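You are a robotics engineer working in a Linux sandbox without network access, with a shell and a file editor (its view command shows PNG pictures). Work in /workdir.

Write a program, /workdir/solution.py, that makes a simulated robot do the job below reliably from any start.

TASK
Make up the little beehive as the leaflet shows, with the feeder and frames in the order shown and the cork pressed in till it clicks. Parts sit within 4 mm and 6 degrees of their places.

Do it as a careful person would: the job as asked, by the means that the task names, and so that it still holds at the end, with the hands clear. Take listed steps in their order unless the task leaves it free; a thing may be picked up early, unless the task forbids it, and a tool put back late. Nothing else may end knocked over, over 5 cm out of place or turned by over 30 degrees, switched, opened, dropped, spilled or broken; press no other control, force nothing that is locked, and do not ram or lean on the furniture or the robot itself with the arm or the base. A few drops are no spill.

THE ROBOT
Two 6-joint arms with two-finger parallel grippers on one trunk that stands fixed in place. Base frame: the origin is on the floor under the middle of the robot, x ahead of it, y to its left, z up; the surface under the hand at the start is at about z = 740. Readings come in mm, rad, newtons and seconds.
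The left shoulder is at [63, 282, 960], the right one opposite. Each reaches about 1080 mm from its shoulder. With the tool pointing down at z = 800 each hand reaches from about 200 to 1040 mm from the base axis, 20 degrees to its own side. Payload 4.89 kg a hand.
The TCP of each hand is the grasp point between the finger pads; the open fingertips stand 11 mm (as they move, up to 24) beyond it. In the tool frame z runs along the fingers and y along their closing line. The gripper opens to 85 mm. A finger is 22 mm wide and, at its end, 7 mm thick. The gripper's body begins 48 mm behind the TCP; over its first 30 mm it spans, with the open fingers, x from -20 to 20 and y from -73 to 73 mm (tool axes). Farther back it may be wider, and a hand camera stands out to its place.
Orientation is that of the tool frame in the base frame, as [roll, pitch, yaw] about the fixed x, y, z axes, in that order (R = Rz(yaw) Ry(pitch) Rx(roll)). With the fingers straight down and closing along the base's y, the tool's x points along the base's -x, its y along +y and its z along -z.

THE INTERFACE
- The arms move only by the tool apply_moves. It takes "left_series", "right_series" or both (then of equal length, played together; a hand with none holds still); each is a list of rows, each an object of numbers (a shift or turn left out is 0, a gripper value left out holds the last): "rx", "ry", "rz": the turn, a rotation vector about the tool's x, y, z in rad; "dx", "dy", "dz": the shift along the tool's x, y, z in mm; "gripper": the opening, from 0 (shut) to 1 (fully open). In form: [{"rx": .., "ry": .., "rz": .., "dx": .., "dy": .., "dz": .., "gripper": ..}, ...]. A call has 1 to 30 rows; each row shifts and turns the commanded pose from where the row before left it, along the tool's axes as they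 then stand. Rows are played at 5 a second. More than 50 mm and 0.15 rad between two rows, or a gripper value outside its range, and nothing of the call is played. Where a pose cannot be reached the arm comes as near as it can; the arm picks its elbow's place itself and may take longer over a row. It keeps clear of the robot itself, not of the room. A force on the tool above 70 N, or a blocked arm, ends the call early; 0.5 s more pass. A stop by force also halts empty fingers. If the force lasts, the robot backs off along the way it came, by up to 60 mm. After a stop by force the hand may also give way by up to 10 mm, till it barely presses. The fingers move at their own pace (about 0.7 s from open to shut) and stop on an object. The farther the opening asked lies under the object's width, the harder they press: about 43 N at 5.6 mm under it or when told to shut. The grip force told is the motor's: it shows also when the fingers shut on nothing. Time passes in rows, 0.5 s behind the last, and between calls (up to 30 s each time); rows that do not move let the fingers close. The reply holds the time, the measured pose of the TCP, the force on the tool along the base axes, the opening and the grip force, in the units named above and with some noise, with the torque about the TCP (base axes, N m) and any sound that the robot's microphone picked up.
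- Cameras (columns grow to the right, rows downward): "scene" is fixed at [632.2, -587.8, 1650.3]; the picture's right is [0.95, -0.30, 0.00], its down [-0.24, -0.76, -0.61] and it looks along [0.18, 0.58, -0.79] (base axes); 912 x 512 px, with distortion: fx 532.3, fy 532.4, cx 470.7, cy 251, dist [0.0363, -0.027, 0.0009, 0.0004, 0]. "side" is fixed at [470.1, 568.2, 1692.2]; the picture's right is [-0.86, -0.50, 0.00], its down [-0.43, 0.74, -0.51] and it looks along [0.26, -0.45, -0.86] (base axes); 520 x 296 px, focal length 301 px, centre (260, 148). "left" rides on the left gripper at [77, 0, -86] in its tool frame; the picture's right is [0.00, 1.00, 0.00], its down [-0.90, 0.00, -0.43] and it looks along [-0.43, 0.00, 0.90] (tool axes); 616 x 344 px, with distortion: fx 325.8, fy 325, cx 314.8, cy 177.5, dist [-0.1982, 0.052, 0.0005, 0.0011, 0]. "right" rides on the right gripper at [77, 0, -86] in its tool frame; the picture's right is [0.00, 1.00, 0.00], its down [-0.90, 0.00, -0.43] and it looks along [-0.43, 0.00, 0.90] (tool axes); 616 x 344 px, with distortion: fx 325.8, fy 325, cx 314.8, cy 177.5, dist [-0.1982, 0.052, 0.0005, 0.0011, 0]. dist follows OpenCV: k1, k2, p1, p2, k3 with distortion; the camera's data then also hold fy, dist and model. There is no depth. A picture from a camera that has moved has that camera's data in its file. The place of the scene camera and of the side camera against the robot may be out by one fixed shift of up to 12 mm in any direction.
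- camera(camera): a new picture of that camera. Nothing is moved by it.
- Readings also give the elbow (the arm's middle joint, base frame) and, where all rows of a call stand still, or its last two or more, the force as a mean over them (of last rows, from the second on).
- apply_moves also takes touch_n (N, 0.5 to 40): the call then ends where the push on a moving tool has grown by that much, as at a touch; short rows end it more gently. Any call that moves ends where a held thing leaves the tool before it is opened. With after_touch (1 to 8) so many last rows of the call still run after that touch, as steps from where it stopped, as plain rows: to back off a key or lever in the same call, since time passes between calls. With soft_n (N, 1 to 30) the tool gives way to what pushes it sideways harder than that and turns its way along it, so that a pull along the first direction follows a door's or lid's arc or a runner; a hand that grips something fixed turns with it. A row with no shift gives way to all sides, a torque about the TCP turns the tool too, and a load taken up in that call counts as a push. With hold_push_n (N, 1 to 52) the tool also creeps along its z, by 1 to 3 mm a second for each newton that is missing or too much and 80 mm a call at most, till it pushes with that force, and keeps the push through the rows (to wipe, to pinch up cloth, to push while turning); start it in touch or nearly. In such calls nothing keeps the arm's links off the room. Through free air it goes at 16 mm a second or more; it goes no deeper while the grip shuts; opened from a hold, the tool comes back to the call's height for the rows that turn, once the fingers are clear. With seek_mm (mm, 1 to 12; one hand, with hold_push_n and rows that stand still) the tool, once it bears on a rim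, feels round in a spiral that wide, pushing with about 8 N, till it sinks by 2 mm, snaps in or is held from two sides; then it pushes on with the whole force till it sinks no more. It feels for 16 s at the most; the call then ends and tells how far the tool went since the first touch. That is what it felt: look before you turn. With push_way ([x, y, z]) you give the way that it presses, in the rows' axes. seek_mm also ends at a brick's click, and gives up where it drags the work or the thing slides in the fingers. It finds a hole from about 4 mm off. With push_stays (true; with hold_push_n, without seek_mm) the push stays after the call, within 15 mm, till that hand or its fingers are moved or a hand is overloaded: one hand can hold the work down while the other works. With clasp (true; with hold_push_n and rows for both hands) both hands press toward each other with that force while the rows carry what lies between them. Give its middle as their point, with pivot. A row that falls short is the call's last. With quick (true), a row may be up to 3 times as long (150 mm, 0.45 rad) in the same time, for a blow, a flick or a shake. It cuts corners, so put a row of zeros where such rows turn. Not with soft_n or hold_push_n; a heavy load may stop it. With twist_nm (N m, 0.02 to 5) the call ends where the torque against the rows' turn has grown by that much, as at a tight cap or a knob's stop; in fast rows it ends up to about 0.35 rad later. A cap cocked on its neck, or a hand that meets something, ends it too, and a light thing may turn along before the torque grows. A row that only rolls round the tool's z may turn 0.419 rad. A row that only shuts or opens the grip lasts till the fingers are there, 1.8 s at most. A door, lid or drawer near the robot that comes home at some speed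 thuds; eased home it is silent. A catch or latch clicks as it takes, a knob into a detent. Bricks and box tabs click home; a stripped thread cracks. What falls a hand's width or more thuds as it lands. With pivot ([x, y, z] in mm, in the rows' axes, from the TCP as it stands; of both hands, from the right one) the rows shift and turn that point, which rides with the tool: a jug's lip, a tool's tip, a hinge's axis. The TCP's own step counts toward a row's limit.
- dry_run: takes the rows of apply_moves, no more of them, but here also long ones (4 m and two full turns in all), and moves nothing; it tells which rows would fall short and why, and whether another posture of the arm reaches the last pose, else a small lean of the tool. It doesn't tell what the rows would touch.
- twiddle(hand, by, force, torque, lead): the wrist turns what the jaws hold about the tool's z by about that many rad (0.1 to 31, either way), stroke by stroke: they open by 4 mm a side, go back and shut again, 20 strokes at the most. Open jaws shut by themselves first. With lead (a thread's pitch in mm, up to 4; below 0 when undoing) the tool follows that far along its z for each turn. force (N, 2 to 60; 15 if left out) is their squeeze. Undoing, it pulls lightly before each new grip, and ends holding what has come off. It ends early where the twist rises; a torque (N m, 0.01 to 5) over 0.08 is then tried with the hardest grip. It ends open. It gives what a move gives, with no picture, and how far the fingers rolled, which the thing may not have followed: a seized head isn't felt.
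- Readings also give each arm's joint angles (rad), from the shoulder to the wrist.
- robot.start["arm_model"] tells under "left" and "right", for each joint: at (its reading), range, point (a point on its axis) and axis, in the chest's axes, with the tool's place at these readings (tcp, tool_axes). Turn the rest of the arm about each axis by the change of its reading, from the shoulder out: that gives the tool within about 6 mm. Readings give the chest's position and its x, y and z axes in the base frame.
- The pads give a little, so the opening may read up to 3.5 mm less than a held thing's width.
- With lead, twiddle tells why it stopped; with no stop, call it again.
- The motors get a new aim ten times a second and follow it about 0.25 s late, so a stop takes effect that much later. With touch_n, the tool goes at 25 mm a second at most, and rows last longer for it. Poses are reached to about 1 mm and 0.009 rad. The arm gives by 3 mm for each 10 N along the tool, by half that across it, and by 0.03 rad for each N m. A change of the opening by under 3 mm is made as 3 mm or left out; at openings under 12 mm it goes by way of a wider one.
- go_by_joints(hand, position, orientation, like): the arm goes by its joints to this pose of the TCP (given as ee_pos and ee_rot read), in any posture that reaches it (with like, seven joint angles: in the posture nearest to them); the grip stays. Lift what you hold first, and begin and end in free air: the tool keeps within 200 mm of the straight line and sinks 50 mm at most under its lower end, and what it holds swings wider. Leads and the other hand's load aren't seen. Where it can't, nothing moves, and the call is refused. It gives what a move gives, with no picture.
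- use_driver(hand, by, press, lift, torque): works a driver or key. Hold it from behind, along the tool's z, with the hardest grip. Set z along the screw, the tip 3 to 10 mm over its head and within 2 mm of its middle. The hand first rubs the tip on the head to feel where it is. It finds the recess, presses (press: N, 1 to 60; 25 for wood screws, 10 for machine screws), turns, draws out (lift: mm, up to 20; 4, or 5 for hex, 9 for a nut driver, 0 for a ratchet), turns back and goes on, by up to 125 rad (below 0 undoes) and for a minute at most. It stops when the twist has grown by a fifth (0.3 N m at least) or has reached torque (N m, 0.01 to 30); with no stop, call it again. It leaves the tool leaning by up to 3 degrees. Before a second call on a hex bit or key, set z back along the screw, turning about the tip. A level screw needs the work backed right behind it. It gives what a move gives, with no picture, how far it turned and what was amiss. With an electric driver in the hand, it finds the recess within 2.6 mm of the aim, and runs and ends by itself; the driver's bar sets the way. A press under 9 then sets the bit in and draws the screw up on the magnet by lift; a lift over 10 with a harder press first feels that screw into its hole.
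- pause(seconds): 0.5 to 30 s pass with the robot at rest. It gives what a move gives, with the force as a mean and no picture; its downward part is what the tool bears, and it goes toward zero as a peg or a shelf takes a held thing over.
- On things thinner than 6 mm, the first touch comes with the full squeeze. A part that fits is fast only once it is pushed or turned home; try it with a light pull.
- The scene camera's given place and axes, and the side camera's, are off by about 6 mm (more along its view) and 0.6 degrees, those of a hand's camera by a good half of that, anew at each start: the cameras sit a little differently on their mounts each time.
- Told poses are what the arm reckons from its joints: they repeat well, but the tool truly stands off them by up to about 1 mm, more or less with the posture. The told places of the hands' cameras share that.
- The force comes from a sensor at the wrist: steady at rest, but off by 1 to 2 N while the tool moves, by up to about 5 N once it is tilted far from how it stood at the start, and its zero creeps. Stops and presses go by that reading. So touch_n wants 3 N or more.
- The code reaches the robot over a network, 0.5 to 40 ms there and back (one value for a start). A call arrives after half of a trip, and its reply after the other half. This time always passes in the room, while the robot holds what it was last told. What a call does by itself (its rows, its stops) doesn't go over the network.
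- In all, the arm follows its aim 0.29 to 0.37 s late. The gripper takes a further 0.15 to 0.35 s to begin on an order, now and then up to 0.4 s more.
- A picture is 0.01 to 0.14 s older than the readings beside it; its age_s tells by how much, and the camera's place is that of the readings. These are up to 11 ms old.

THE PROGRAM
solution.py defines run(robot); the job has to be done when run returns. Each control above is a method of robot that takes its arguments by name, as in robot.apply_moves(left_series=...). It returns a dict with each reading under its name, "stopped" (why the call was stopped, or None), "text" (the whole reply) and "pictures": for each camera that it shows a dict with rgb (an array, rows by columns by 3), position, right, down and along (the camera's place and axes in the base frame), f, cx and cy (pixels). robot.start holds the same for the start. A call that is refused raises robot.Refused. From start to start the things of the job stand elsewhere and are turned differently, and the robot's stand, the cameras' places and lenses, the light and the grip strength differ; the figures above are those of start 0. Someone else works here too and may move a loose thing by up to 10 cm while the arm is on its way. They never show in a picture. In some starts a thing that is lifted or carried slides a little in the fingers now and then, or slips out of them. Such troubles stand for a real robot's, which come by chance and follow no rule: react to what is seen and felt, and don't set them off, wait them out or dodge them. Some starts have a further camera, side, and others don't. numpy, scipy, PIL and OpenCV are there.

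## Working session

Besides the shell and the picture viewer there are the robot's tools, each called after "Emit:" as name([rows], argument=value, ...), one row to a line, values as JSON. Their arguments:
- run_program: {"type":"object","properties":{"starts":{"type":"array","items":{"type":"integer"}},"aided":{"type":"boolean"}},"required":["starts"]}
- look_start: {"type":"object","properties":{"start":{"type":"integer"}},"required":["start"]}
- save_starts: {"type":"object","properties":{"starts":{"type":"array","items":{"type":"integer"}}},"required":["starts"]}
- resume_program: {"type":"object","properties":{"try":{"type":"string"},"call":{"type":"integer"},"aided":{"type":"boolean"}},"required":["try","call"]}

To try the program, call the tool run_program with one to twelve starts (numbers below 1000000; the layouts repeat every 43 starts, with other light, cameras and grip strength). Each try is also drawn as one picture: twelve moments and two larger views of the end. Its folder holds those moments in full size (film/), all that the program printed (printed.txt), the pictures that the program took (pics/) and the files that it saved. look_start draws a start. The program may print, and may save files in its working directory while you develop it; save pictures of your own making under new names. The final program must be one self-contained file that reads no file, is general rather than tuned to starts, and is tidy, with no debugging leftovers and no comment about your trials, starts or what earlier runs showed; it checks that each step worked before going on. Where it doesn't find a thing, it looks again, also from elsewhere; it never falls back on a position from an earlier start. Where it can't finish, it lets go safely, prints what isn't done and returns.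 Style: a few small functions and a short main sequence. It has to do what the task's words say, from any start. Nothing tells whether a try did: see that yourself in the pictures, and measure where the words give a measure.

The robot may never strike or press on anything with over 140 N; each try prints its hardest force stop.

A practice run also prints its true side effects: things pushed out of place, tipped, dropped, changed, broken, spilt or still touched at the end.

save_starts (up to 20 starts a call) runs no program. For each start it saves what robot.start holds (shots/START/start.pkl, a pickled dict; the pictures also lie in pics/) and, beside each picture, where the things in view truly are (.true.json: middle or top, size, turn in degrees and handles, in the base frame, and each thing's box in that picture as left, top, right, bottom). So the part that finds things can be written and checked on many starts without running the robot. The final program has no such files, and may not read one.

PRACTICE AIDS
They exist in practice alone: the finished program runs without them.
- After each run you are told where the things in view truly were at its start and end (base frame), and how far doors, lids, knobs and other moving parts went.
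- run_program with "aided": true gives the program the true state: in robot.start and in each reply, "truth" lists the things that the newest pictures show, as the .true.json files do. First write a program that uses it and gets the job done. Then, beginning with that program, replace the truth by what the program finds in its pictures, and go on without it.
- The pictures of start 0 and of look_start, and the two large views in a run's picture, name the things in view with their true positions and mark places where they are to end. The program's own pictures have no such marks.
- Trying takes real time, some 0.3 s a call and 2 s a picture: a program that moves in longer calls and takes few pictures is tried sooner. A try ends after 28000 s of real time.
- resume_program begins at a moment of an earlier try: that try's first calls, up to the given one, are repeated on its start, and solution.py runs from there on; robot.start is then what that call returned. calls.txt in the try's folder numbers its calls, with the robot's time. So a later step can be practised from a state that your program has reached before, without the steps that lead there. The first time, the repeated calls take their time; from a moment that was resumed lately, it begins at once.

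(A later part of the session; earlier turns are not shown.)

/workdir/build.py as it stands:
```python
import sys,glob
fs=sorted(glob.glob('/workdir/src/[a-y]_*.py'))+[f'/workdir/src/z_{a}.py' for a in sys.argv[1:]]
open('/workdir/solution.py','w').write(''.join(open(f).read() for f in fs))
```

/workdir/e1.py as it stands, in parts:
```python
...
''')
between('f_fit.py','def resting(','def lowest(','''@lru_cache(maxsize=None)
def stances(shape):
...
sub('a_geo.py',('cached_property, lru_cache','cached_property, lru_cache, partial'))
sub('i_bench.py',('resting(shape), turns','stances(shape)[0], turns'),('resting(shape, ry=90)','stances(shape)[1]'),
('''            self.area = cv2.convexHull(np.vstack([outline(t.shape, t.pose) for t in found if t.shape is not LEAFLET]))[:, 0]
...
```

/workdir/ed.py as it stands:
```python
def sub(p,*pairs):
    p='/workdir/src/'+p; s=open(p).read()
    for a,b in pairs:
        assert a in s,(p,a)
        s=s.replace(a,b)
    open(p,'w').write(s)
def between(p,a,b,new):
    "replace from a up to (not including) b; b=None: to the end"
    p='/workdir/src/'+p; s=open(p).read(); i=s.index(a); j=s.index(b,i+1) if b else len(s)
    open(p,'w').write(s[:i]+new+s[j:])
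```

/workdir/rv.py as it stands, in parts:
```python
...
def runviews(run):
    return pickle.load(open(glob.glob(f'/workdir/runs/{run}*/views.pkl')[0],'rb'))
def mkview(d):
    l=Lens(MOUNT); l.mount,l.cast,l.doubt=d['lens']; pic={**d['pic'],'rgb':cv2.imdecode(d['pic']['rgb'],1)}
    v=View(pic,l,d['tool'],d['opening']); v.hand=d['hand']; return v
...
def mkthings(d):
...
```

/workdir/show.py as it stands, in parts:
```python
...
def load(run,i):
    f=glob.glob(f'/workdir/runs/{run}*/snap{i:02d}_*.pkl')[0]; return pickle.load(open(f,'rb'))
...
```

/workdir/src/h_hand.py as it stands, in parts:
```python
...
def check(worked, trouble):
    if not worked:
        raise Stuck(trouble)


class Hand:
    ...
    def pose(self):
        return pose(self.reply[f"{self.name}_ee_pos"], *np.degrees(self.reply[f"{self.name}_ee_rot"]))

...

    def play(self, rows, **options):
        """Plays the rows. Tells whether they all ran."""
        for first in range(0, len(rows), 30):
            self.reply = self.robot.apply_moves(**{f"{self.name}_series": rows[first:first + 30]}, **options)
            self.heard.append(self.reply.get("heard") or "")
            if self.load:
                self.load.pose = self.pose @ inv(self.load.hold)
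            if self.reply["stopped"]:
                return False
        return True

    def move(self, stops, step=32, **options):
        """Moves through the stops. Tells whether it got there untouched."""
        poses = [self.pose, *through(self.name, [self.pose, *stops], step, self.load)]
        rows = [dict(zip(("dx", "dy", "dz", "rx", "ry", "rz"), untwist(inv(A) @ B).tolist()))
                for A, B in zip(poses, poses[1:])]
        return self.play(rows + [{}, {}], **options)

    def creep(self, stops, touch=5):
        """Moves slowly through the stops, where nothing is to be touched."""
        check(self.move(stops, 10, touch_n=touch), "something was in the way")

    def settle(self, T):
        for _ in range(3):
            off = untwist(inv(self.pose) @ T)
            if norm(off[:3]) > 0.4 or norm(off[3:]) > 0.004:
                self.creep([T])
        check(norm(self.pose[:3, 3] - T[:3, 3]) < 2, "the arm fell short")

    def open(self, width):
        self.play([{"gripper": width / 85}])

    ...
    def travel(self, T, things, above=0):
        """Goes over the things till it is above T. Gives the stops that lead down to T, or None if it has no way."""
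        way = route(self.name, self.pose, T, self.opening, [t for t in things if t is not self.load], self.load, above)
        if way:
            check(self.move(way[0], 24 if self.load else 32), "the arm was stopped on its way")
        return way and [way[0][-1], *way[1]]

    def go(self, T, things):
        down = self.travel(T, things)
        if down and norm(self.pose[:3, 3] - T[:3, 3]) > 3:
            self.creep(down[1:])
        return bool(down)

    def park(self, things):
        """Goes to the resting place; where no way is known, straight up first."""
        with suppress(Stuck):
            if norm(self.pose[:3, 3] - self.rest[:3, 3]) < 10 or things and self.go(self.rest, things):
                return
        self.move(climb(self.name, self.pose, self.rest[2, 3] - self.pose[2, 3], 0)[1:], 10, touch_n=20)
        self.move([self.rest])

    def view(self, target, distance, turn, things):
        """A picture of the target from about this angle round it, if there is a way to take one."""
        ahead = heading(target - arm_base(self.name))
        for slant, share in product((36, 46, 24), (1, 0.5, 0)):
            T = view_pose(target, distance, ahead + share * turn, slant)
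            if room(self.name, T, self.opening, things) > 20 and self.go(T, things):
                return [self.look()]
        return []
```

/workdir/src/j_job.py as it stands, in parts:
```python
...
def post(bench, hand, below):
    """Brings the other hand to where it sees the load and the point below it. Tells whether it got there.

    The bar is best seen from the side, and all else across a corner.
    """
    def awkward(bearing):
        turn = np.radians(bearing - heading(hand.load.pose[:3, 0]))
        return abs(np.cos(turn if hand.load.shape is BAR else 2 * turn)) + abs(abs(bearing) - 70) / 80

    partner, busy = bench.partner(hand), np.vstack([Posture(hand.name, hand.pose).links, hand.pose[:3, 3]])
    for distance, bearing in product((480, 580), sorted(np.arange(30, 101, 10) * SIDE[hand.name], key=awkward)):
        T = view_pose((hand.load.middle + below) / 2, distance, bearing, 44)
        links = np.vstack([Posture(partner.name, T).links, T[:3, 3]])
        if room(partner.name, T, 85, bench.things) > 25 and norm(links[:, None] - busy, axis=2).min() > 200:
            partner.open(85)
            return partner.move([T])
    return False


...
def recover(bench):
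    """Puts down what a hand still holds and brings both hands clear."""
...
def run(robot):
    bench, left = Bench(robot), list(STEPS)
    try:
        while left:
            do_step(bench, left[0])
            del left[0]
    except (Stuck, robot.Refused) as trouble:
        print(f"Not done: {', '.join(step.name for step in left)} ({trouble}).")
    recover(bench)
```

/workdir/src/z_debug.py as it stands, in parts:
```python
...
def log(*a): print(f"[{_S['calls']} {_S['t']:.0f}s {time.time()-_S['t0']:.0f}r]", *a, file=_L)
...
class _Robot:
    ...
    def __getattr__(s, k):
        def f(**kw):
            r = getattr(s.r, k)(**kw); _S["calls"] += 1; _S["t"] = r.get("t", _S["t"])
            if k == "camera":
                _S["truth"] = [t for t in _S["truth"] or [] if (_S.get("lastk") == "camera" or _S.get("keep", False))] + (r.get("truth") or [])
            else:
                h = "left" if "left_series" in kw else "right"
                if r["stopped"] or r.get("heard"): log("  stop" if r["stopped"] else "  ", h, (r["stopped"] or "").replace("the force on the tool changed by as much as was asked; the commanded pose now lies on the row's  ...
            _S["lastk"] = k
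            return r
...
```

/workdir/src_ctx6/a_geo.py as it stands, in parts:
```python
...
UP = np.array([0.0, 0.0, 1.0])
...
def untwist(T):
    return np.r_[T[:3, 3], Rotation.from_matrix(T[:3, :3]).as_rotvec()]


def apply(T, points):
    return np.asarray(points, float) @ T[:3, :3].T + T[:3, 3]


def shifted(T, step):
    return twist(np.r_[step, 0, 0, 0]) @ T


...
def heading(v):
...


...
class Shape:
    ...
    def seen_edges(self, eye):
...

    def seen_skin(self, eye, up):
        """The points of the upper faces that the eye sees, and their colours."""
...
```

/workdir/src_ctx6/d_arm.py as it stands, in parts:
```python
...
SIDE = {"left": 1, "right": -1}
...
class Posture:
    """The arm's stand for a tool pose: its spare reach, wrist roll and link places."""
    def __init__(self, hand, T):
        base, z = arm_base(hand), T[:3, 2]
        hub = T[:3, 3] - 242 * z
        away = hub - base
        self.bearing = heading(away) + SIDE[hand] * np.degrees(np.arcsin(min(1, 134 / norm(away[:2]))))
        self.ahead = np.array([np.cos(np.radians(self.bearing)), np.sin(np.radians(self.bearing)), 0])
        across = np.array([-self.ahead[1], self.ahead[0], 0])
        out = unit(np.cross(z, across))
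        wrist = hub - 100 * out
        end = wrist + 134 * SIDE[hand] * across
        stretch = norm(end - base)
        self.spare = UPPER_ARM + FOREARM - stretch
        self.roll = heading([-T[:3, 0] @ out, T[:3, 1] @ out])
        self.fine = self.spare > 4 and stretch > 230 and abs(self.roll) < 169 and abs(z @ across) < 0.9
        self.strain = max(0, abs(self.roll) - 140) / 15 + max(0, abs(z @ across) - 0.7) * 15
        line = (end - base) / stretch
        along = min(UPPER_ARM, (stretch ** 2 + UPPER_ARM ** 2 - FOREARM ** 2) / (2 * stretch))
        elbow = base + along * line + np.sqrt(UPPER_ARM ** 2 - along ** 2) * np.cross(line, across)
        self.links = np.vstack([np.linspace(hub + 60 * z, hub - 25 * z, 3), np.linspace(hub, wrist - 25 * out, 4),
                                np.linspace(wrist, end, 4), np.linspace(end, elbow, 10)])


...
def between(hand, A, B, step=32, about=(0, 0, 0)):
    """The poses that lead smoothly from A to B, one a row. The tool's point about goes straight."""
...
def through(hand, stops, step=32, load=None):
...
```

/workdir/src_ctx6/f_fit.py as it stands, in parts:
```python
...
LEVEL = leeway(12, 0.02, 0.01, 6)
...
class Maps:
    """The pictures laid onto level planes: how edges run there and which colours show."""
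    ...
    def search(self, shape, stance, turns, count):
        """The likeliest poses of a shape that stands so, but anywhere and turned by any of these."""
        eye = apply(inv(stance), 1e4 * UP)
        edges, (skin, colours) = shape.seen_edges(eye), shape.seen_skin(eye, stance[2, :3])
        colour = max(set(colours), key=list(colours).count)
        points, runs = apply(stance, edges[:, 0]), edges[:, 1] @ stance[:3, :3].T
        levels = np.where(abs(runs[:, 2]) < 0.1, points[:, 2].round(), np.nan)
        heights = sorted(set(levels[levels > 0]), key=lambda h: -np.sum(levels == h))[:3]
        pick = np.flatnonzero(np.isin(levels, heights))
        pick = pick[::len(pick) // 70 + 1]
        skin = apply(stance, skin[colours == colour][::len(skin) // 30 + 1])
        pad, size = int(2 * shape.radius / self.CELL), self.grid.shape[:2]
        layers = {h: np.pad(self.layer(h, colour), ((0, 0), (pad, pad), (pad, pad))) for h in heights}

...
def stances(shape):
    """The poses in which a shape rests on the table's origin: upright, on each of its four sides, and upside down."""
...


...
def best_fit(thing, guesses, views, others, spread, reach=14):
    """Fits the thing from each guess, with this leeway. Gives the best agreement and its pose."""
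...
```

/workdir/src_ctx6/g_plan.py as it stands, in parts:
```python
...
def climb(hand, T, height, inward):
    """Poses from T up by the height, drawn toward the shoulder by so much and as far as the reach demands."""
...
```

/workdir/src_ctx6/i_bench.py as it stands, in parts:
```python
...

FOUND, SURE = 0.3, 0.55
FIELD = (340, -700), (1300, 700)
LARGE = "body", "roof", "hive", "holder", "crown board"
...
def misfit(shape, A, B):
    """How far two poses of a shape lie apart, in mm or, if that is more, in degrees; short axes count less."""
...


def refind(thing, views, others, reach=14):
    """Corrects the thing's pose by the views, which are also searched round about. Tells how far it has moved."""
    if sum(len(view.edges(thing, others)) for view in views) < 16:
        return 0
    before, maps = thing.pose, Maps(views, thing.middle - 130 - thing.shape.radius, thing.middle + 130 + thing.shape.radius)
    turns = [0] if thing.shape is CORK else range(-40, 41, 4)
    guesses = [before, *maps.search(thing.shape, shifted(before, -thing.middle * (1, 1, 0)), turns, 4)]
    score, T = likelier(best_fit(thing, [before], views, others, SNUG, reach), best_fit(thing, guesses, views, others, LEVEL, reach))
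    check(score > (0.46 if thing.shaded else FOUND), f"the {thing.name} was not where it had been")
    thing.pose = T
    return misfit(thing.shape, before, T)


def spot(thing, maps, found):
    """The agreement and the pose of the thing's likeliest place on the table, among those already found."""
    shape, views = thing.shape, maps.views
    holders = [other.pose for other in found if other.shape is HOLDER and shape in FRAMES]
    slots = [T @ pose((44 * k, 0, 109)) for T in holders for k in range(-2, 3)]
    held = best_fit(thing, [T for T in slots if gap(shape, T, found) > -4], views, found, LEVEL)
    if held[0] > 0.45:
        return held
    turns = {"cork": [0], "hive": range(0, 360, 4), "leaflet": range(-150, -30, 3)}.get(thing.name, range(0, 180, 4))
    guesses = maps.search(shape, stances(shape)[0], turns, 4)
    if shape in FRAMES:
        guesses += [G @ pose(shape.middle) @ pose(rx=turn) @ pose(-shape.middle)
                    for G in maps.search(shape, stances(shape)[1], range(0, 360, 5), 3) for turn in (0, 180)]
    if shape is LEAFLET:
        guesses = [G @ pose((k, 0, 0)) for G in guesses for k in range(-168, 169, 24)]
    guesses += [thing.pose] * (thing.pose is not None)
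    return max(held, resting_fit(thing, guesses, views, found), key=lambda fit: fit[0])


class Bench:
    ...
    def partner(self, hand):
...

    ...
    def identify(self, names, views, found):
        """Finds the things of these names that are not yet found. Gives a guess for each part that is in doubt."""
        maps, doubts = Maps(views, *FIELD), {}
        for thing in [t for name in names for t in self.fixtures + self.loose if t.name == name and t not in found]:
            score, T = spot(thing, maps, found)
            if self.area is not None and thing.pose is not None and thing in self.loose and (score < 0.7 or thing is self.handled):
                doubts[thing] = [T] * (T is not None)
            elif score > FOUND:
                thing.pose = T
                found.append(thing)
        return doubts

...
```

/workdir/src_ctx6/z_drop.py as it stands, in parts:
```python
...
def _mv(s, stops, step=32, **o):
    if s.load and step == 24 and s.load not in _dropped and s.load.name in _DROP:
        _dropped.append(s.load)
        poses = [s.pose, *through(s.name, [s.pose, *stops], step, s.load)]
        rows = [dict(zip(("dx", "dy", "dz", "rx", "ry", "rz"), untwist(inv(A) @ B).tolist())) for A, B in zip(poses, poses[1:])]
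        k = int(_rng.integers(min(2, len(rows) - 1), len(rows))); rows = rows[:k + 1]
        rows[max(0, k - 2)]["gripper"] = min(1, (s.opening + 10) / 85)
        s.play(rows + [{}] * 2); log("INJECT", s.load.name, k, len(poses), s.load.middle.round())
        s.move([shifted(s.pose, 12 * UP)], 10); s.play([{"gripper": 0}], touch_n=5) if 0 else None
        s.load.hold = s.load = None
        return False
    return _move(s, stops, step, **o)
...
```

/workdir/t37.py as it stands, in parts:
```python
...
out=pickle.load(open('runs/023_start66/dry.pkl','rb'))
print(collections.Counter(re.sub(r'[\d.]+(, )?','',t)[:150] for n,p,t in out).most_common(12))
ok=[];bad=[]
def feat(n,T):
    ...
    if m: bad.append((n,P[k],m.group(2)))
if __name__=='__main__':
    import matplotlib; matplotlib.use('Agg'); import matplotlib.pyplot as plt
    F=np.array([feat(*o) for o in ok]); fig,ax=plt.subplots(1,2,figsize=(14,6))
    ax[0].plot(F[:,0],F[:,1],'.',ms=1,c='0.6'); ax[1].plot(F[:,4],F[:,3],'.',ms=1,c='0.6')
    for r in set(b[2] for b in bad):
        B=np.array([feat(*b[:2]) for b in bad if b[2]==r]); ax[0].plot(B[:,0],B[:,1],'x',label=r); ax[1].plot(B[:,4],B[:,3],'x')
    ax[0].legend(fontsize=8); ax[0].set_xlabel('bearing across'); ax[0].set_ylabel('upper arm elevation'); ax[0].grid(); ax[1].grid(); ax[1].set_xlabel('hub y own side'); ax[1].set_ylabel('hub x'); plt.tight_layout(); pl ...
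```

```bash
cd /workdir && python - <<'E'
s=open('t37.py').read(); s=s[:s.index("if __name__")].replace("print(collections","0 and print(collections")
s+='''if __name__=='__main__':
    print('bear elev spare hubx huby hubz across roll ahead zz')
    for n,T,r in sorted(bad,key=lambda b:b[2]): print(r[-9:],n[0],np.round(feat(n,T),1),T[:3,3].round())
    F=np.array([feat(*o) for o in ok])
    for lo in range(0,130,10):
        m=(F[:,1]>=lo)&(F[:,1]<lo+10)
        if m.any(): print('elev',lo,m.sum(),'max bearing ok',F[m,0].max().round(),np.percentile(F[m,0],99).round())
    print('hub y min',np.sort(F[:,4])[:10].round(), [t for n,p,t in out if 'no clear' in t][0])
'''
open('t37.py','w').write(s)
E
python t37.py
```

```text
bear elev spare hubx huby hubz across roll ahead zz
other arm l [  67.1   29.2    8.   263.8 -408.  1301.5    0.5   20.7    0.4   -0.8] [ 408. -450. 1112.]
other arm l [  67.9   56.9  219.2  180.3 -231.9 1191.4    0.7    6.     0.5   -0.5] [ 383. -271. 1065.]
other arm r [  67.5   26.9   55.   262.3 -419.9 1073.6   -0.7  167.2    0.2   -0.7] [437. 396. 908.]
other arm r [  65.1   43.   138.2  226.5 -255.7 1184.8   -0.8    7.     0.6   -0.1] [ 463.  299. 1162.]
other arm r [  65.1   32.9    7.7  286.  -384.7 1341.4   -0.4  -90.3    0.3   -0.9] [ 402.  416. 1131.]
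other arm l [  67.9   34.2   76.4  245.1 -390.4 1051.5    0.7   13.2   -0.3   -0.7] [ 375. -262.  893.]
other arm l [  65.    43.2  170.7  251.1 -307.8 1030.2    0.8  164.    -0.1   -0.6] [ 419. -211.  885.]
other arm l [  64.8   40.8  149.3  261.6 -323.  1072.7    0.3   38.2    0.3   -0.9] [ 365. -347.  855.]
other arm l [  65.2   81.5  291.4  162.3 -121.3 1258.3    0.9   84.9    0.    -0.5] [ 355.  -35. 1140.]
other arm r [  67.7   51.   179.6  184.9 -238.1 1207.8   -0.9   86.6    0.5   -0.2] [ 420.  267. 1160.]
other arm l [  64.2   27.    82.2  302.1 -389.1  978.8    0.7 -159.7   -0.1   -0.7] [ 459. -298.  818.]
other arm l [  66.7   37.8  107.1  251.2 -363.9 1106.4    0.5 -157.8    0.3   -0.8] [ 382. -378.  903.]
other arm r [  64.5   51.6  167.3  228.5 -245.9 1052.7   -0.8   73.3   -0.5   -0.3] [349.  49. 981.]
other arm l [  61.7   41.9  177.6  274.1 -261.1  941.5    0.7  112.1   -0.5   -0.4] [367. -66. 833.]
other arm r [  67.6   52.4  222.4  180.6 -224.5 1157.3   -0.8   23.4    0.4   -0.3] [ 409.  246. 1080.]
other arm r [  64.2   41.5  156.3  258.3 -296.9 1107.2   -0.4  104.3    0.6   -0.7] [400. 391. 935.]
other arm r [  66.6   37.9  114.   243.2 -341.2 1130.1   -0.7  -25.3    0.5   -0.6] [436. 386. 991.]
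other arm l [  63.8   59.4  251.7  214.7 -198.1 1173.9    0.3  -59.4    0.6   -0.8] [ 338. -298.  992.]
other arm r [  66.2   41.1  141.1  241.3 -322.8 1113.2   -0.9  150.2    0.3   -0.4] [ 458.  302. 1007.]
ot's body l [  40.7   72.6  253.1  386.   -37.3 1143.9    0.9  103.3   -0.4   -0.2] [ 454.  188. 1088.]
ot's body r [  59.6   36.3  401.   168.7  -29.9  909.6   -0.4 -167.6    0.8   -0.5] [348. 148. 798.]
ot's body l [  40.    62.4  216.3  475.3 -102.8 1156.2    0.8  114.2   -0.1   -0.5] [ 580.   76. 1032.]
ot's body l [  46.6   54.9  171.6  438.5 -174.8 1226.4    0.8  -70.9    0.3   -0.4] [ 639.  -89. 1121.]
ot's body l [  58.3   37.1   57.7  332.3 -276.  1073.3    0.7  -59.    -0.7   -0. ] [ 375.  -38. 1062.]
ot's body r [  44.7   62.5  417.9  244.4   48.9 1100.5   -0.9 -121.7    0.5    0. ] [ 478. -111. 1107.]
ot's body r [  38.9   73.5  256.8  434.3  -54.1 1227.7   -0.8 -114.5   -0.    -0.5] [ 557. -110. 1099.]
ot's body l [  59.4   63.   255.1  242.9 -152.4 1225.9    0.9  -76.3    0.4   -0.3] [ 475. -136. 1159.]
ot's body r [  45.3   35.2   30.3  500.3 -214.5 1133.3   -0.7  -88.8   -0.7   -0.2] [ 506.  -24. 1096.]
ot's body r [  47.6   57.8  222.7  392.7 -142.7 1201.    -0.8 -109.     0.4   -0.4] [ 606.   74. 1109.]
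ot's body r [  42.2   65.1  433.5  318.9    4.1 1050.8   -0.9  -90.4    0.2   -0.4] [ 498. -129.  946.]
ot's body r [  57.5   63.2  207.1  292.4 -194.5 1149.3   -0.9   38.5   -0.3   -0.4] [ 435.   27. 1049.]
ot's body l [  61.5   73.8  328.5  197.9 -114.5 1107.3    0.9  122.9   -0.2   -0.4] [ 353.   37. 1000.]
ot's body r [  45.1   37.4   40.4  485.  -196.3 1126.6   -0.7  -94.2   -0.8   -0.1] [ 467.  -45. 1114.]
ot's body r [  45.5   48.7  132.3  473.3 -192.5 1230.8   -0.8   45.4    0.4   -0.4] [ 682.  117. 1134.]
elev 0 7 max bearing ok 55.0 55.0
elev 10 28 max bearing ok 58.0 57.0
elev 20 134 max bearing ok 67.0 66.0
elev 30 492 max bearing ok 71.0 68.0
elev 40 1027 max bearing ok 69.0 65.0
elev 50 1417 max bearing ok 67.0 66.0
elev 60 1719 max bearing ok 66.0 63.0
elev 70 1872 max bearing ok 68.0 59.0
elev 80 1879 max bearing ok 65.0 55.0
elev 90 1868 max bearing ok 59.0 46.0
elev 100 2311 max bearing ok 52.0 37.0
elev 110 5758 max bearing ok 43.0 19.0
elev 120 665 max bearing ok 22.0 11.0
hub y min [-420. -420. -420. -420. -420. -420. -416. -407. -407. -407.] left hand would fall short: row 15, 16, 17, 18, 19, 20, 21 (row 15: the arm would meet the robot's body; short by 14.0 mm and 0.14 rad; no clear posture reaches the last pose from here; it does with the tool turned by [-0.244, 0.07, -0.035] rad about the base axes)
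```

```bash
cd /workdir && cat > t38.py <<'E'
from t37 import *
def f2(n,T):
    p=Posture(n,T); L=p.links; fore=np.linspace(L[11],L[-1],40); w=np.linspace(L[7],L[10],8)
    out=[]
    for P in ([(82,0,-98)],[(0,0,z) for z in range(-170,0,10)],[(0,y,z) for y in(-65,65) for z in (-80,-40)]):
        P=apply(T,P); out+=[norm(P[:,None]-fore,axis=2).min(),norm(P[:,None]-w,axis=2).min()]
    return out+[SIDE[n]*feat(n,T)[6]]
B=[b for b in bad if 'body' in b[2]]
for n,T,r in B: print(np.round(f2(n,T),1),round(feat(n,T)[0]))
G=np.array([f2(*o) for o in ok if SIDE[o[0]]*feat(*o)[6]>0.5])
print(len(G)); print(np.percentile(G,[0,0.5,2,10,50],axis=0).round(1))
for lo in np.arange(.5,.9,.05): print(round(lo,2),((G[:,6]>lo)&(G[:,6]<lo+.05)).sum())
E
python t38.py; cat t11.py | head -40
```

```text
[122.8 122.8 117.3 105.5  72.3  73.    0.9] 41
[218.1 219.6 155.1 120.3 151.5 151.2   0.4] 60
[137.2 137.2 122.9 107.2  77.6  77.6   0.8] 40
[169.  160.2 123.  107.2  80.1  80.1   0.8] 47
[123.2 164.7 122.3 113.9  60.8 108.    0.7] 58
[ 82.5 145.9 103.4 106.5  71.3  72.7   0.9] 45
[137.5 137.5 123.  107.2  77.7  77.7   0.8] 39
[170.7 163.2 121.1 106.6  79.5  79.5   0.9] 59
[107.  110.3 117.9 112.2  55.9 119.8   0.7] 45
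[130.6 130.6 123.5 107.3  80.8  80.8   0.8] 48
[105.5 105.5 118.6 105.9  84.7  84.7   0.9] 42
[125.8 121.1 120.1 106.3  76.6  76.6   0.9] 58
[147.4 147.4 120.9 106.5  72.6  72.6   0.9] 61
[110.9 121.9 107.5 114.3  42.7 125.    0.7] 45
[142.8 135.4 124.5 107.7  78.9  78.9   0.8] 46
1364
[[ 30.6  54.2 109.7 105.3  53.7  71.6   0.5]
 [ 46.4  56.2 116.3 105.5  74.4  77.7   0.5]
 [ 60.2  64.3 118.2 106.1  79.9  82.3   0.5]
 [ 82.8  84.5 123.1 107.3  93.2  96.1   0.5]
 [140.8 134.9 139.7 113.3 124.3 125.    0.7]]
0.5 182
0.55 184
0.6 175
0.65 217
0.7 204
0.75 119
0.8 191
0.85 92
from t9 import *
def desc(j):
    T=j.source.pose@j.grasp.hold
    return f"{j.part.name.split()[-1]}:{j.hand[0]}{j.cost:.0f}/l{angle(T[:3,2],-UP):.0f}{'D' if not j.grasp.width else 'R' if j.grasp.rough else ''}"
def why(h,A,B,w,th,load,o):
    import dev; _t=dev.through; out=[]
    def thr(hand,stops,step=32,load=None):
        P=_t(hand,stops,step,load)
        if step==24:
            for k,T in enumerate(P):
                po=Posture(hand,T); r=room(hand,T,w,th); gp=gap(load.shape,T@inv(load.hold),th) if load else 30
                if po.spare<=0 or min(r,gp)<0.5: out.append(f'{k}/{len(P)} sp{po.spare:.0f} ro{po.roll:.0f} {"" if po.fine else "UNFINE "}r{r:.0f} g{gp:.0f}'); break
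        return P
    dev.through=thr; route(h,A,B,w,th,load); dev.through=_t
    o.append(f'[rolls {Posture(h,A).roll:.0f} {Posture(h,B).roll:.0f} z{A[:3,2].round(1)}{B[:3,2].round(1)} '+'; '.join(out[:16:7])+']')
def play(part,goals,th,loose,area,o,verbose=False):
    for k in range(6):
        j=part.shape is BODY and early_job(Thing('',BULK,goals[0]@pose((0,0,-39))),th,loose,area) or next_job(part,goals,th,loose,area)
        if not j: o.append('FAIL:'+part.name); return False
        t=next(iter(j.targets())); h,g=j.hand,j.grasp; j.part.hold=g.hold
        r1=route(h,tool_pose((380,540*SIDE[h],1120),0),j.source.pose@g.hold@BACK,j.source.opening(h,g)[0],th)
        r2=not g.width or any(route(h,shifted(j.source.pose@g.hold,j.source.lift),shifted(t.pose@g.hold,t.lift),g.width,j.source.others,j.part) for t in islice(j.targets(),6))
        j.part.pose=t.pose; j.part.hold=None
        r3=route(h,t.pose@g.hold@BACK,tool_pose((380,540*SIDE[h],1120),0),t.opening(h,g)[0],th)
        if j.cost>4.5 or not j.final or not(r1 and r2 and r3): o.append(desc(j)+('' if j.final else f'>{t.pose[:2,3].round()}t{angle(t.pose[:3,2],UP):.0f}')+''.join(f' NOROUTE{i}' for i,r in enumerate((r1,r2,r3)) if not r))
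        if j.final: return True
    o.append('LOOP')
if __name__=='__main__':
  for s in list(map(int,sys.argv[1:])) or range(43):
    t0=time.time(); th=scene(s); fl=[t for t in th if t.name=='hive floor'][0]; o=[]
    for t in th: t.failed=[]
    loose=[t for t in th if t.shape in GRASPS]; area=work_area(th)
    for n,p in ORDER:
        part=[t for t in loose if t.name==n][0]
        goals=[fl.pose@pose(p,rz=a) for a in range(0,360,30 if part.shape is CORK else 180)]
        play(part,goals,th,loose,area,o)
        part.pose=goals[0]; loose.remove(part)
    print(s,f'{time.time()-t0:.0f}s',' '.join(o),flush=True)
```

```bash
cd /workdir && cat > /tmp/e.py <<'E'
import sys; sys.path.insert(0,'/workdir')
from ed import *
sub('d_arm.py',('''        self.fine = self.spare > 4 and stretch > 230 and abs(self.roll) < 169 and abs(z @ across) < 0.9
''','''        clear_of_itself = stretch > 230 and SIDE[hand] * self.bearing > -54 and -0.9 < SIDE[hand] * z @ across < 0.68
        self.fine = self.spare > 4 and abs(self.roll) < 169 and clear_of_itself
'''))
between('h_hand.py','    def play(self','    def settle(','''    def play(self, rows, **options):
        """Plays the rows. Tells whether they all ran."""
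        self.reply = self.robot.apply_moves(**{f"{self.name}_series": rows}, **options)
        self.heard.append(self.reply.get("heard") or "")
        if self.load:
            self.load.pose = self.pose @ inv(self.load.hold)
        return not self.reply["stopped"]

    def reaches(self, rows):
        return "fall short" not in self.robot.dry_run(**{f"{self.name}_series": rows})["text"]

    def move(self, stops, step=32, **options):
        """Moves through the stops; unless it feels its way, only while no row falls short. Tells whether all rows ran."""
        poses = [self.pose, *through(self.name, [self.pose, *stops], step, self.load)]
        rows = [dict(zip(("dx", "dy", "dz", "rx", "ry", "rz"), untwist(inv(A) @ B).tolist()))
                for A, B in zip(poses, poses[1:])] + [{}, {}]
        calls = (rows[first:first + 30] for first in range(0, len(rows), 30))
        return all((options or self.reaches(call)) and self.play(call, **options) for call in calls)

    def off(self, T):
        return norm(self.pose[:3, 3] - T[:3, 3])

    def creep(self, stops, touch=5):
        """Moves slowly through the stops, where nothing is to be touched."""
        check(self.move(stops, 10, touch_n=touch), "something was in the way")
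        check(self.off(stops[-1]) < 6, "the arm fell short")

''')
between('h_hand.py','    def settle(','    def open(','''    def settle(self, T):
        for _ in range(3):
            if self.off(T) > 0.4 or norm(untwist(inv(self.pose) @ T)[3:]) > 0.004:
                self.creep([T])
        check(self.off(T) < 2, "the arm fell short")

''')
between('h_hand.py','    def go(','    def view(','''    def go(self, T, things):
        down = self.travel(T, things)
        if down and self.off(T) > 3:
            self.creep(down[1:] or [T])
        return bool(down)

    def park(self, things):
        """Goes to the resting place; where no way is known, it first feels its way up, if need be toward its own side."""
        with suppress(Stuck):
            if self.off(self.rest) < 10 or things and self.go(self.rest, things):
                return
        for aside in (0, 0.5, 1):
            if (rise := self.rest[2, 3] - self.pose[2, 3]) > 30:
                stops = climb(self.name, self.pose, rise, 0)[1:]
                self.move([shifted(T, (0, aside * SIDE[self.name] * (T - self.pose)[2, 3], 0)) for T in stops], 10, touch_n=20)
        check(self.pose[2, 3] > self.rest[2, 3] - 60 and self.move([self.rest]), f"the {self.name} hand could not get clear")

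''')
sub('j_job.py',('''            partner.open(85)
            return partner.move([T])
''','''            partner.open(85)
            if partner.move([T]):
                return True
'''),('''({trouble}).")
    recover(bench)''','''({trouble}).")
    with suppress(Stuck):
        recover(bench)'''))
sub('z_debug.py',('''            else:
                h = "left"''','''            elif k == "dry_run":
                if "fall short" in r["text"]: log("  DRY", r["text"][:200])
                return r
            else:
                h = "left"'''))
sub('z_drop.py',('s.play(rows + [{}] * 2);','[s.play((rows + [{}] * 2)[i:i + 30]) for i in range(0, len(rows) + 2, 30)];'))
E
python /tmp/e.py && python build.py debug && (python t11.py $(seq 0 2 42) > o1.txt 2>&1 &) ; cd /workdir && timeout 570 python t11.py $(seq 1 2 42) > o2.txt 2>&1; cat o1.txt o2.txt | sort -n | cut -c1-210
```

```text
0 48s bar:l16/l30R>[652.   5.]t0 roof:r5/l10>[ 820. -331.]t0 stopper:r9/l45R>[ 700. -115.]t0
1 13s 
2 9s 
3 10s 
4 6s 
5 12s feeder:r16/l20R>[665. 230.]t90 feeder:l5/l0R>[642. 374.]t0
6 8s 
7 6s 
8 8s 
9 12s feeder:r5/l2R>[ 594. -426.]t0
10 9s stopper:r6/l24>[678.  87.]t0
11 5s stopper:r5/l24
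12 8s bar:l12/l14R>[ 654. -189.]t0 feeder:l5/l10
13 17s stopper:r9/l30R>[ 589. -101.]t0
14 9s 
15 9s 
16 6s 
17 8s bar:r15/l26R>[922. -78.]t0 bar:r6/l24
18 12s 
19 11s 
20 8s 
21 9s 
22 11s feeder:l14/l16R>[638. 141.]t0
23 9s feeder:r5/l1R>[ 526. -497.]t0
24 7s 
25 8s 
26 9s 
27 11s bar:l6/l36 feeder:l16/l42R>[697. 180.]t0
28 7s 
29 7s feeder:l6/l30
30 5s bar:l6/l8
31 17s 
32 17s 
33 14s 
34 7s 
35 12s feeder:l5/l12R>[577. 484.]t0
36 10s feeder:l7/l2R>[569. 135.]t0
37 18s bar:r6/l24 stopper:l5/l12>[641. 156.]t0
39 10s 
41 9s feeder:l12/l16R>[616.  11.]t0 stopper:r6/l24
```

```bash
cd /workdir && sleep 45; tail -3 o1.txt | cut -c1-250; grep -vE "align|refind hive|spot" runs/021_start66/log.txt | sed -n 76,80p | cut -c1-150; sed -n '/^\[140 /,/^\[177 /p' runs/021_start66/log.txt | cut -c1-170; grep -B3 -A3 STUCK runs/021_start56/log.txt runs/021_start69/log.txt -h | cut -c1-170
```

```text
38 27s feeder:l15/l14R>[923. -37.]t90 feeder:r15/l0R>[635. 299.]t90 feeder:l5/l0R>[588. 395.]t0
40 15s 
42 12s 
[500 1283s 2021r] HUNT crown board [ 516. -338.  751.] views from 205
[513 1318s 2081r] STUCK the crown board was not found score 0 in ['run', 'do_step', 'survey', 'hunt']
[513 1318s 2081r] Traceback (most recent call last):
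  File "solution.py", line 1942, in run
    try: _run(_Robot(robot))
[140 352s 603r] SURVEY
[157 378s 643r]  spot hive 0.39 err[ -50.9 -236.2    0. ] y72.8 t0.0/0
[157 378s 645r]  spot crown board 0 None
[157 378s 647r]  spot feeder 0.76 err[-0.5  0.5 -0. ] y-0.2 t0.0/0
[157 378s 647r] HUNT crown board [ 516. -338.  751.] views from 50
[176 443s 738r]  inspect crown board [56, 57, 58] 0 err[-10.4  12.  125.7] y80.4 t63.5/0 up [0.89 0.08 0.45]
[176 443s 738r] STUCK the crown board was not found score 0 in ['run', 'do_step', 'survey', 'hunt']
[177 449s 745r] SURVEY
[315 673s 1190r] PICK cork right aside rough cost 8.8 lean 30 hold [ -2.5  -9.4  30.1 -93.9 122.4  25.2] lift [ 0.  0. 24.]
[318 685s 1205r]  refind cork [109] 0.84 moved 0.5 err[ 0.1 -0.8  0.3] y32.0 t0.0/0
[320 693s 1214r]  refind cork [110] 0.65 moved 59.0 err[ 0.7 -0.4  0.3] y30.1 t0.0/0
[320 693s 1214r] STUCK the cork had been moved score 0.65 in ['do_step', 'advance', 'carry_out', 'approach']
[323 702s 1224r] SURVEY
[340 728s 1257r]  spot cork 0.86 err[ 0.8 -1.1  0.3] y33.6 t0.0/0
[340 728s 1257r] HUNT cork [951. -54. 753.] views from 119
--
[33 91s 170r] PICK entrance bar left final  cost 2.1 lean 0 hold [ 40.    0.   26.9 180.    0.    0. ] lift [ 0.  0. 24.]
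[36 103s 185r]  refind entrance bar [12] 0.88 moved 0.8 err[ 0.3 -0.3 -0. ] y-0.5 t0.0/0
[38 108s 193r]  refind entrance bar [13] 0.52 moved 25.9 err[-14.5  41.9  -0. ] y-0.1 t0.0/0
[38 108s 193r] STUCK the entrance bar had been moved score 0.52 in ['do_step', 'advance', 'carry_out', 'approach']
[39 115s 201r] SURVEY
[56 140s 238r]  spot entrance bar 0.86 err[-0.4  0.2 -0. ] y-0.3 t0.0/0
[56 140s 238r] HUNT entrance bar [837.   9. 748.] views from 22
```

```bash
cd /workdir; cat > t39.py <<'E'
from rv import *
D=runviews('021_start66')
for first in (42,59,73):
    V=[mkview(D[n]) for n in range(first,first+8)]; th=mkthings(D[42]); hive=th[0]; hive.shaded=True
    true=pose((560,-150,740),rz=-156)@pose((0,16.75,0))
    found=[t for t in th if t.name not in('hive','crown board','feeder')]
    print([D[n]['hand'][0] for n in range(first,first+8)],'true',best_fit(hive,[true],V,found,LEVEL)[0], 'old',best_fit(hive,[hive.pose],V,found,LEVEL)[0])
    maps=Maps(V,*FIELD); t0=time.time()
    G=maps.search(hive.shape,stances(hive.shape)[0],range(0,360,4),8)
    print(time.time()-t0,[(g[:2,3].round().tolist(),round(heading(g[:3,0])),round(float(best_fit(hive,[g],V,found,LEVEL)[0]),2)) for g in G],true[:2,3].round())
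shape=hive.shape; eye=1e4*UP; e=shape.seen_edges(eye); sk,col=shape.seen_skin(eye,UP)
import collections; print(collections.Counter(col.tolist()),collections.Counter(e[abs(e[:,1,2])<.1,0,2].round().tolist()).most_common(6))
E
python t39.py
```

```text
['l', 'l', 'l', 'l', 'r', 'r', 'r', 'r'] true 0.67243262408697 old 0.30147126000845564
0.7615213394165039 [([540.0, -387.0], 100, 0.0), ([537.0, -398.0], -84, 0.39), ([576.0, -411.0], 0, 0.0), ([691.0, 198.0], 84, 0.0), ([532.0, -380.0], -76, 0.39), ([691.0, 174.0], 84, 0.0), ([553.0, -389.0], -92, 0.34), ([547.0, -386.0], 84, 0.0)] [ 567. -165.]
['l', 'l', 'l', 'l', 'r', 'r', 'r', 'r'] true 0.6605450054263304 old 0.2973018788387682
0.6922075748443604 [([540.0, -399.0], 100, 0.0), ([515.0, -393.0], 92, 0.0), ([519.0, -407.0], 88, 0.0), ([537.0, -386.0], -84, 0.35), ([691.0, 182.0], 84, 0.0), ([549.0, -373.0], -92, 0.34), ([545.0, -410.0], -84, 0.35), ([689.0, 195.0], -92, 0.0)] [ 567. -165.]
['l', 'l', 'l', 'l', 'r', 'r', 'r', 'r'] true 0.6653553763485598 old 0.29820056284036545
0.6873838901519775 [([540.0, -383.0], 100, 0.0), ([541.0, -394.0], -84, 0.37), ([539.0, -398.0], 96, 0.0), ([536.0, -377.0], -80, 0.4), ([695.0, 193.0], 88, 0.0), ([579.0, -399.0], 4, 0.0), ([693.0, 199.0], -92, 0.0), ([523.0, -387.0], 88, 0.0)] [ 567. -165.]
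Counter({'pine': 194, 'green': 49, 'steel': 29}) [(155.0, 384), (40.0, 183), (52.0, 96), (24.0, 85), (151.0, 84), (142.0, 56)]
```

```bash
cd /workdir && cat > /tmp/e.py <<'E'
import sys; sys.path.insert(0,'/workdir')
from ed import *
sub('f_fit.py',('''        colour = max(set(colours), key=list(colours).count)
''','''        lit = list(colours[skin @ stance[2, :3] > (skin @ stance[2, :3]).max() - 100])
        colour = max(set(lit), key=lit.count)
'''))
sub('i_bench.py',('''FOUND, SURE = 0.3, 0.55
''','''FOUND, SURE = 0.3, 0.55
'''),('''def refind(thing''','''def enough(thing):
    """The least agreement at which a thing counts as found; where only edges tell, chance gives more."""
    return 0.46 if thing.shaded else FOUND


def refind(thing'''),('check(score > (0.46 if thing.shaded else FOUND),','check(score > enough(thing),'),
('''            elif score > FOUND:
                thing.pose = T
                found''','''            elif score > enough(thing):
                thing.pose = T
                found'''))
E
python /tmp/e.py && python t39.py | cut -c1-260; cat > t40.py <<'E'
# is the grown hive found by a whole-table search in later surveys?
from rv import *
import re
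for run in sys.argv[1:]:
    D=runviews(run)
    for i in range(12,len(D)-8):
        if [d['hand'][0] for d in D[i:i+8]]==list('llllrrrr') and all(abs(d['tool'][2,3]-1150)<40 for d in D[i:i+8]):
            V=[mkview(d) for d in D[i:i+8]]; th=mkthings(D[i]); hive=th[0]; hive.shaded=len(D[i]['built'])>=0; T=hive.pose
            hive.pose=shifted(T,(70,40,0)); s,U=spot(hive,Maps(V,*FIELD),[])
            print(run,i,len(D[i]['built']),round(s,2),U is not None and round(misfit(hive.shape,T,U),1),flush=True)
E
python t40.py 021_start56 021_start69 020_start79 020_start65 017_start70 017_start43 017_start81 015_start3
```

```text
['l', 'l', 'l', 'l', 'r', 'r', 'r', 'r'] true 0.67243262408697 old 0.30147126000845564
0.7342128753662109 [([568.0, -167.0], -152, 0.67), ([565.0, -165.0], 24, 0.63), ([582.0, -167.0], 36, 0.48), ([562.0, -147.0], 36, 0.56), ([549.0, -129.0], 24, 0.44), ([554.0, -132.0], -160, 0.42), ([554.0, -156.0], -172, 0.39), ([562.0, -148.0], 8, 0.38)] [ 5
['l', 'l', 'l', 'l', 'r', 'r', 'r', 'r'] true 0.6605450054263304 old 0.2973018788387682
0.7217166423797607 [([567.0, -163.0], -156, 0.66), ([565.0, -165.0], 24, 0.63), ([578.0, -167.0], 36, 0.63), ([562.0, -147.0], 36, 0.49), ([555.0, -169.0], -140, 0.4), ([554.0, -156.0], -172, 0.66), ([531.0, -149.0], -64, 0.32), ([588.0, -107.0], -72, 0.42)] [
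['l', 'l', 'l', 'l', 'r', 'r', 'r', 'r'] true 0.6653553763485598 old 0.29820056284036545
0.7590224742889404 [([567.0, -163.0], -156, 0.67), ([565.0, -165.0], 24, 0.63), ([582.0, -163.0], 36, 0.61), ([562.0, -147.0], 36, 0.62), ([549.0, -133.0], 24, 0.45), ([554.0, -156.0], -172, 0.41), ([578.0, -196.0], 20, 0.0), ([555.0, -169.0], -140, 0.43)] [ 5
Counter({'pine': 194, 'green': 49, 'steel': 29}) [(155.0, 384), (40.0, 183), (52.0, 96), (24.0, 85), (151.0, 84), (142.0, 56)]
021_start56 111 8 0.72 0.3
021_start69 14 0 0.74 0.1
020_start79 104 5 0.73 0.5
020_start65 41 2 0.7 0.2
020_start65 61 2 0.71 0.3
017_start70 70 2 0.7 0.6
017_start70 141 8 0.7 0.9
017_start70 168 9 0.7 0.8
017_start81 15 0 0.7 0.2
```

```bash
cd /workdir && cat > /tmp/e.py <<'E'
import sys; sys.path.insert(0,'/workdir')
from ed import *
sub('i_bench.py',('''    guesses = maps.search(shape, stances(shape)[0], turns, 4)
''','''    if thing.shaded:  # the grown hive looks much the same from behind
        turns = heading(thing.pose[:3, 0]) + np.arange(-60, 61, 4)
    guesses = maps.search(shape, stances(shape)[0], turns, 4)
'''))
E
python /tmp/e.py && python t40.py 021_start56 020_start65 && python build.py debug && rm -rf src_ctx7 && cp -r src src_ctx7
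```

```text
021_start56 111 8 0.72 0.3
020_start65 41 2 0.7 0.1
020_start65 61 2 0.71 0.3
```

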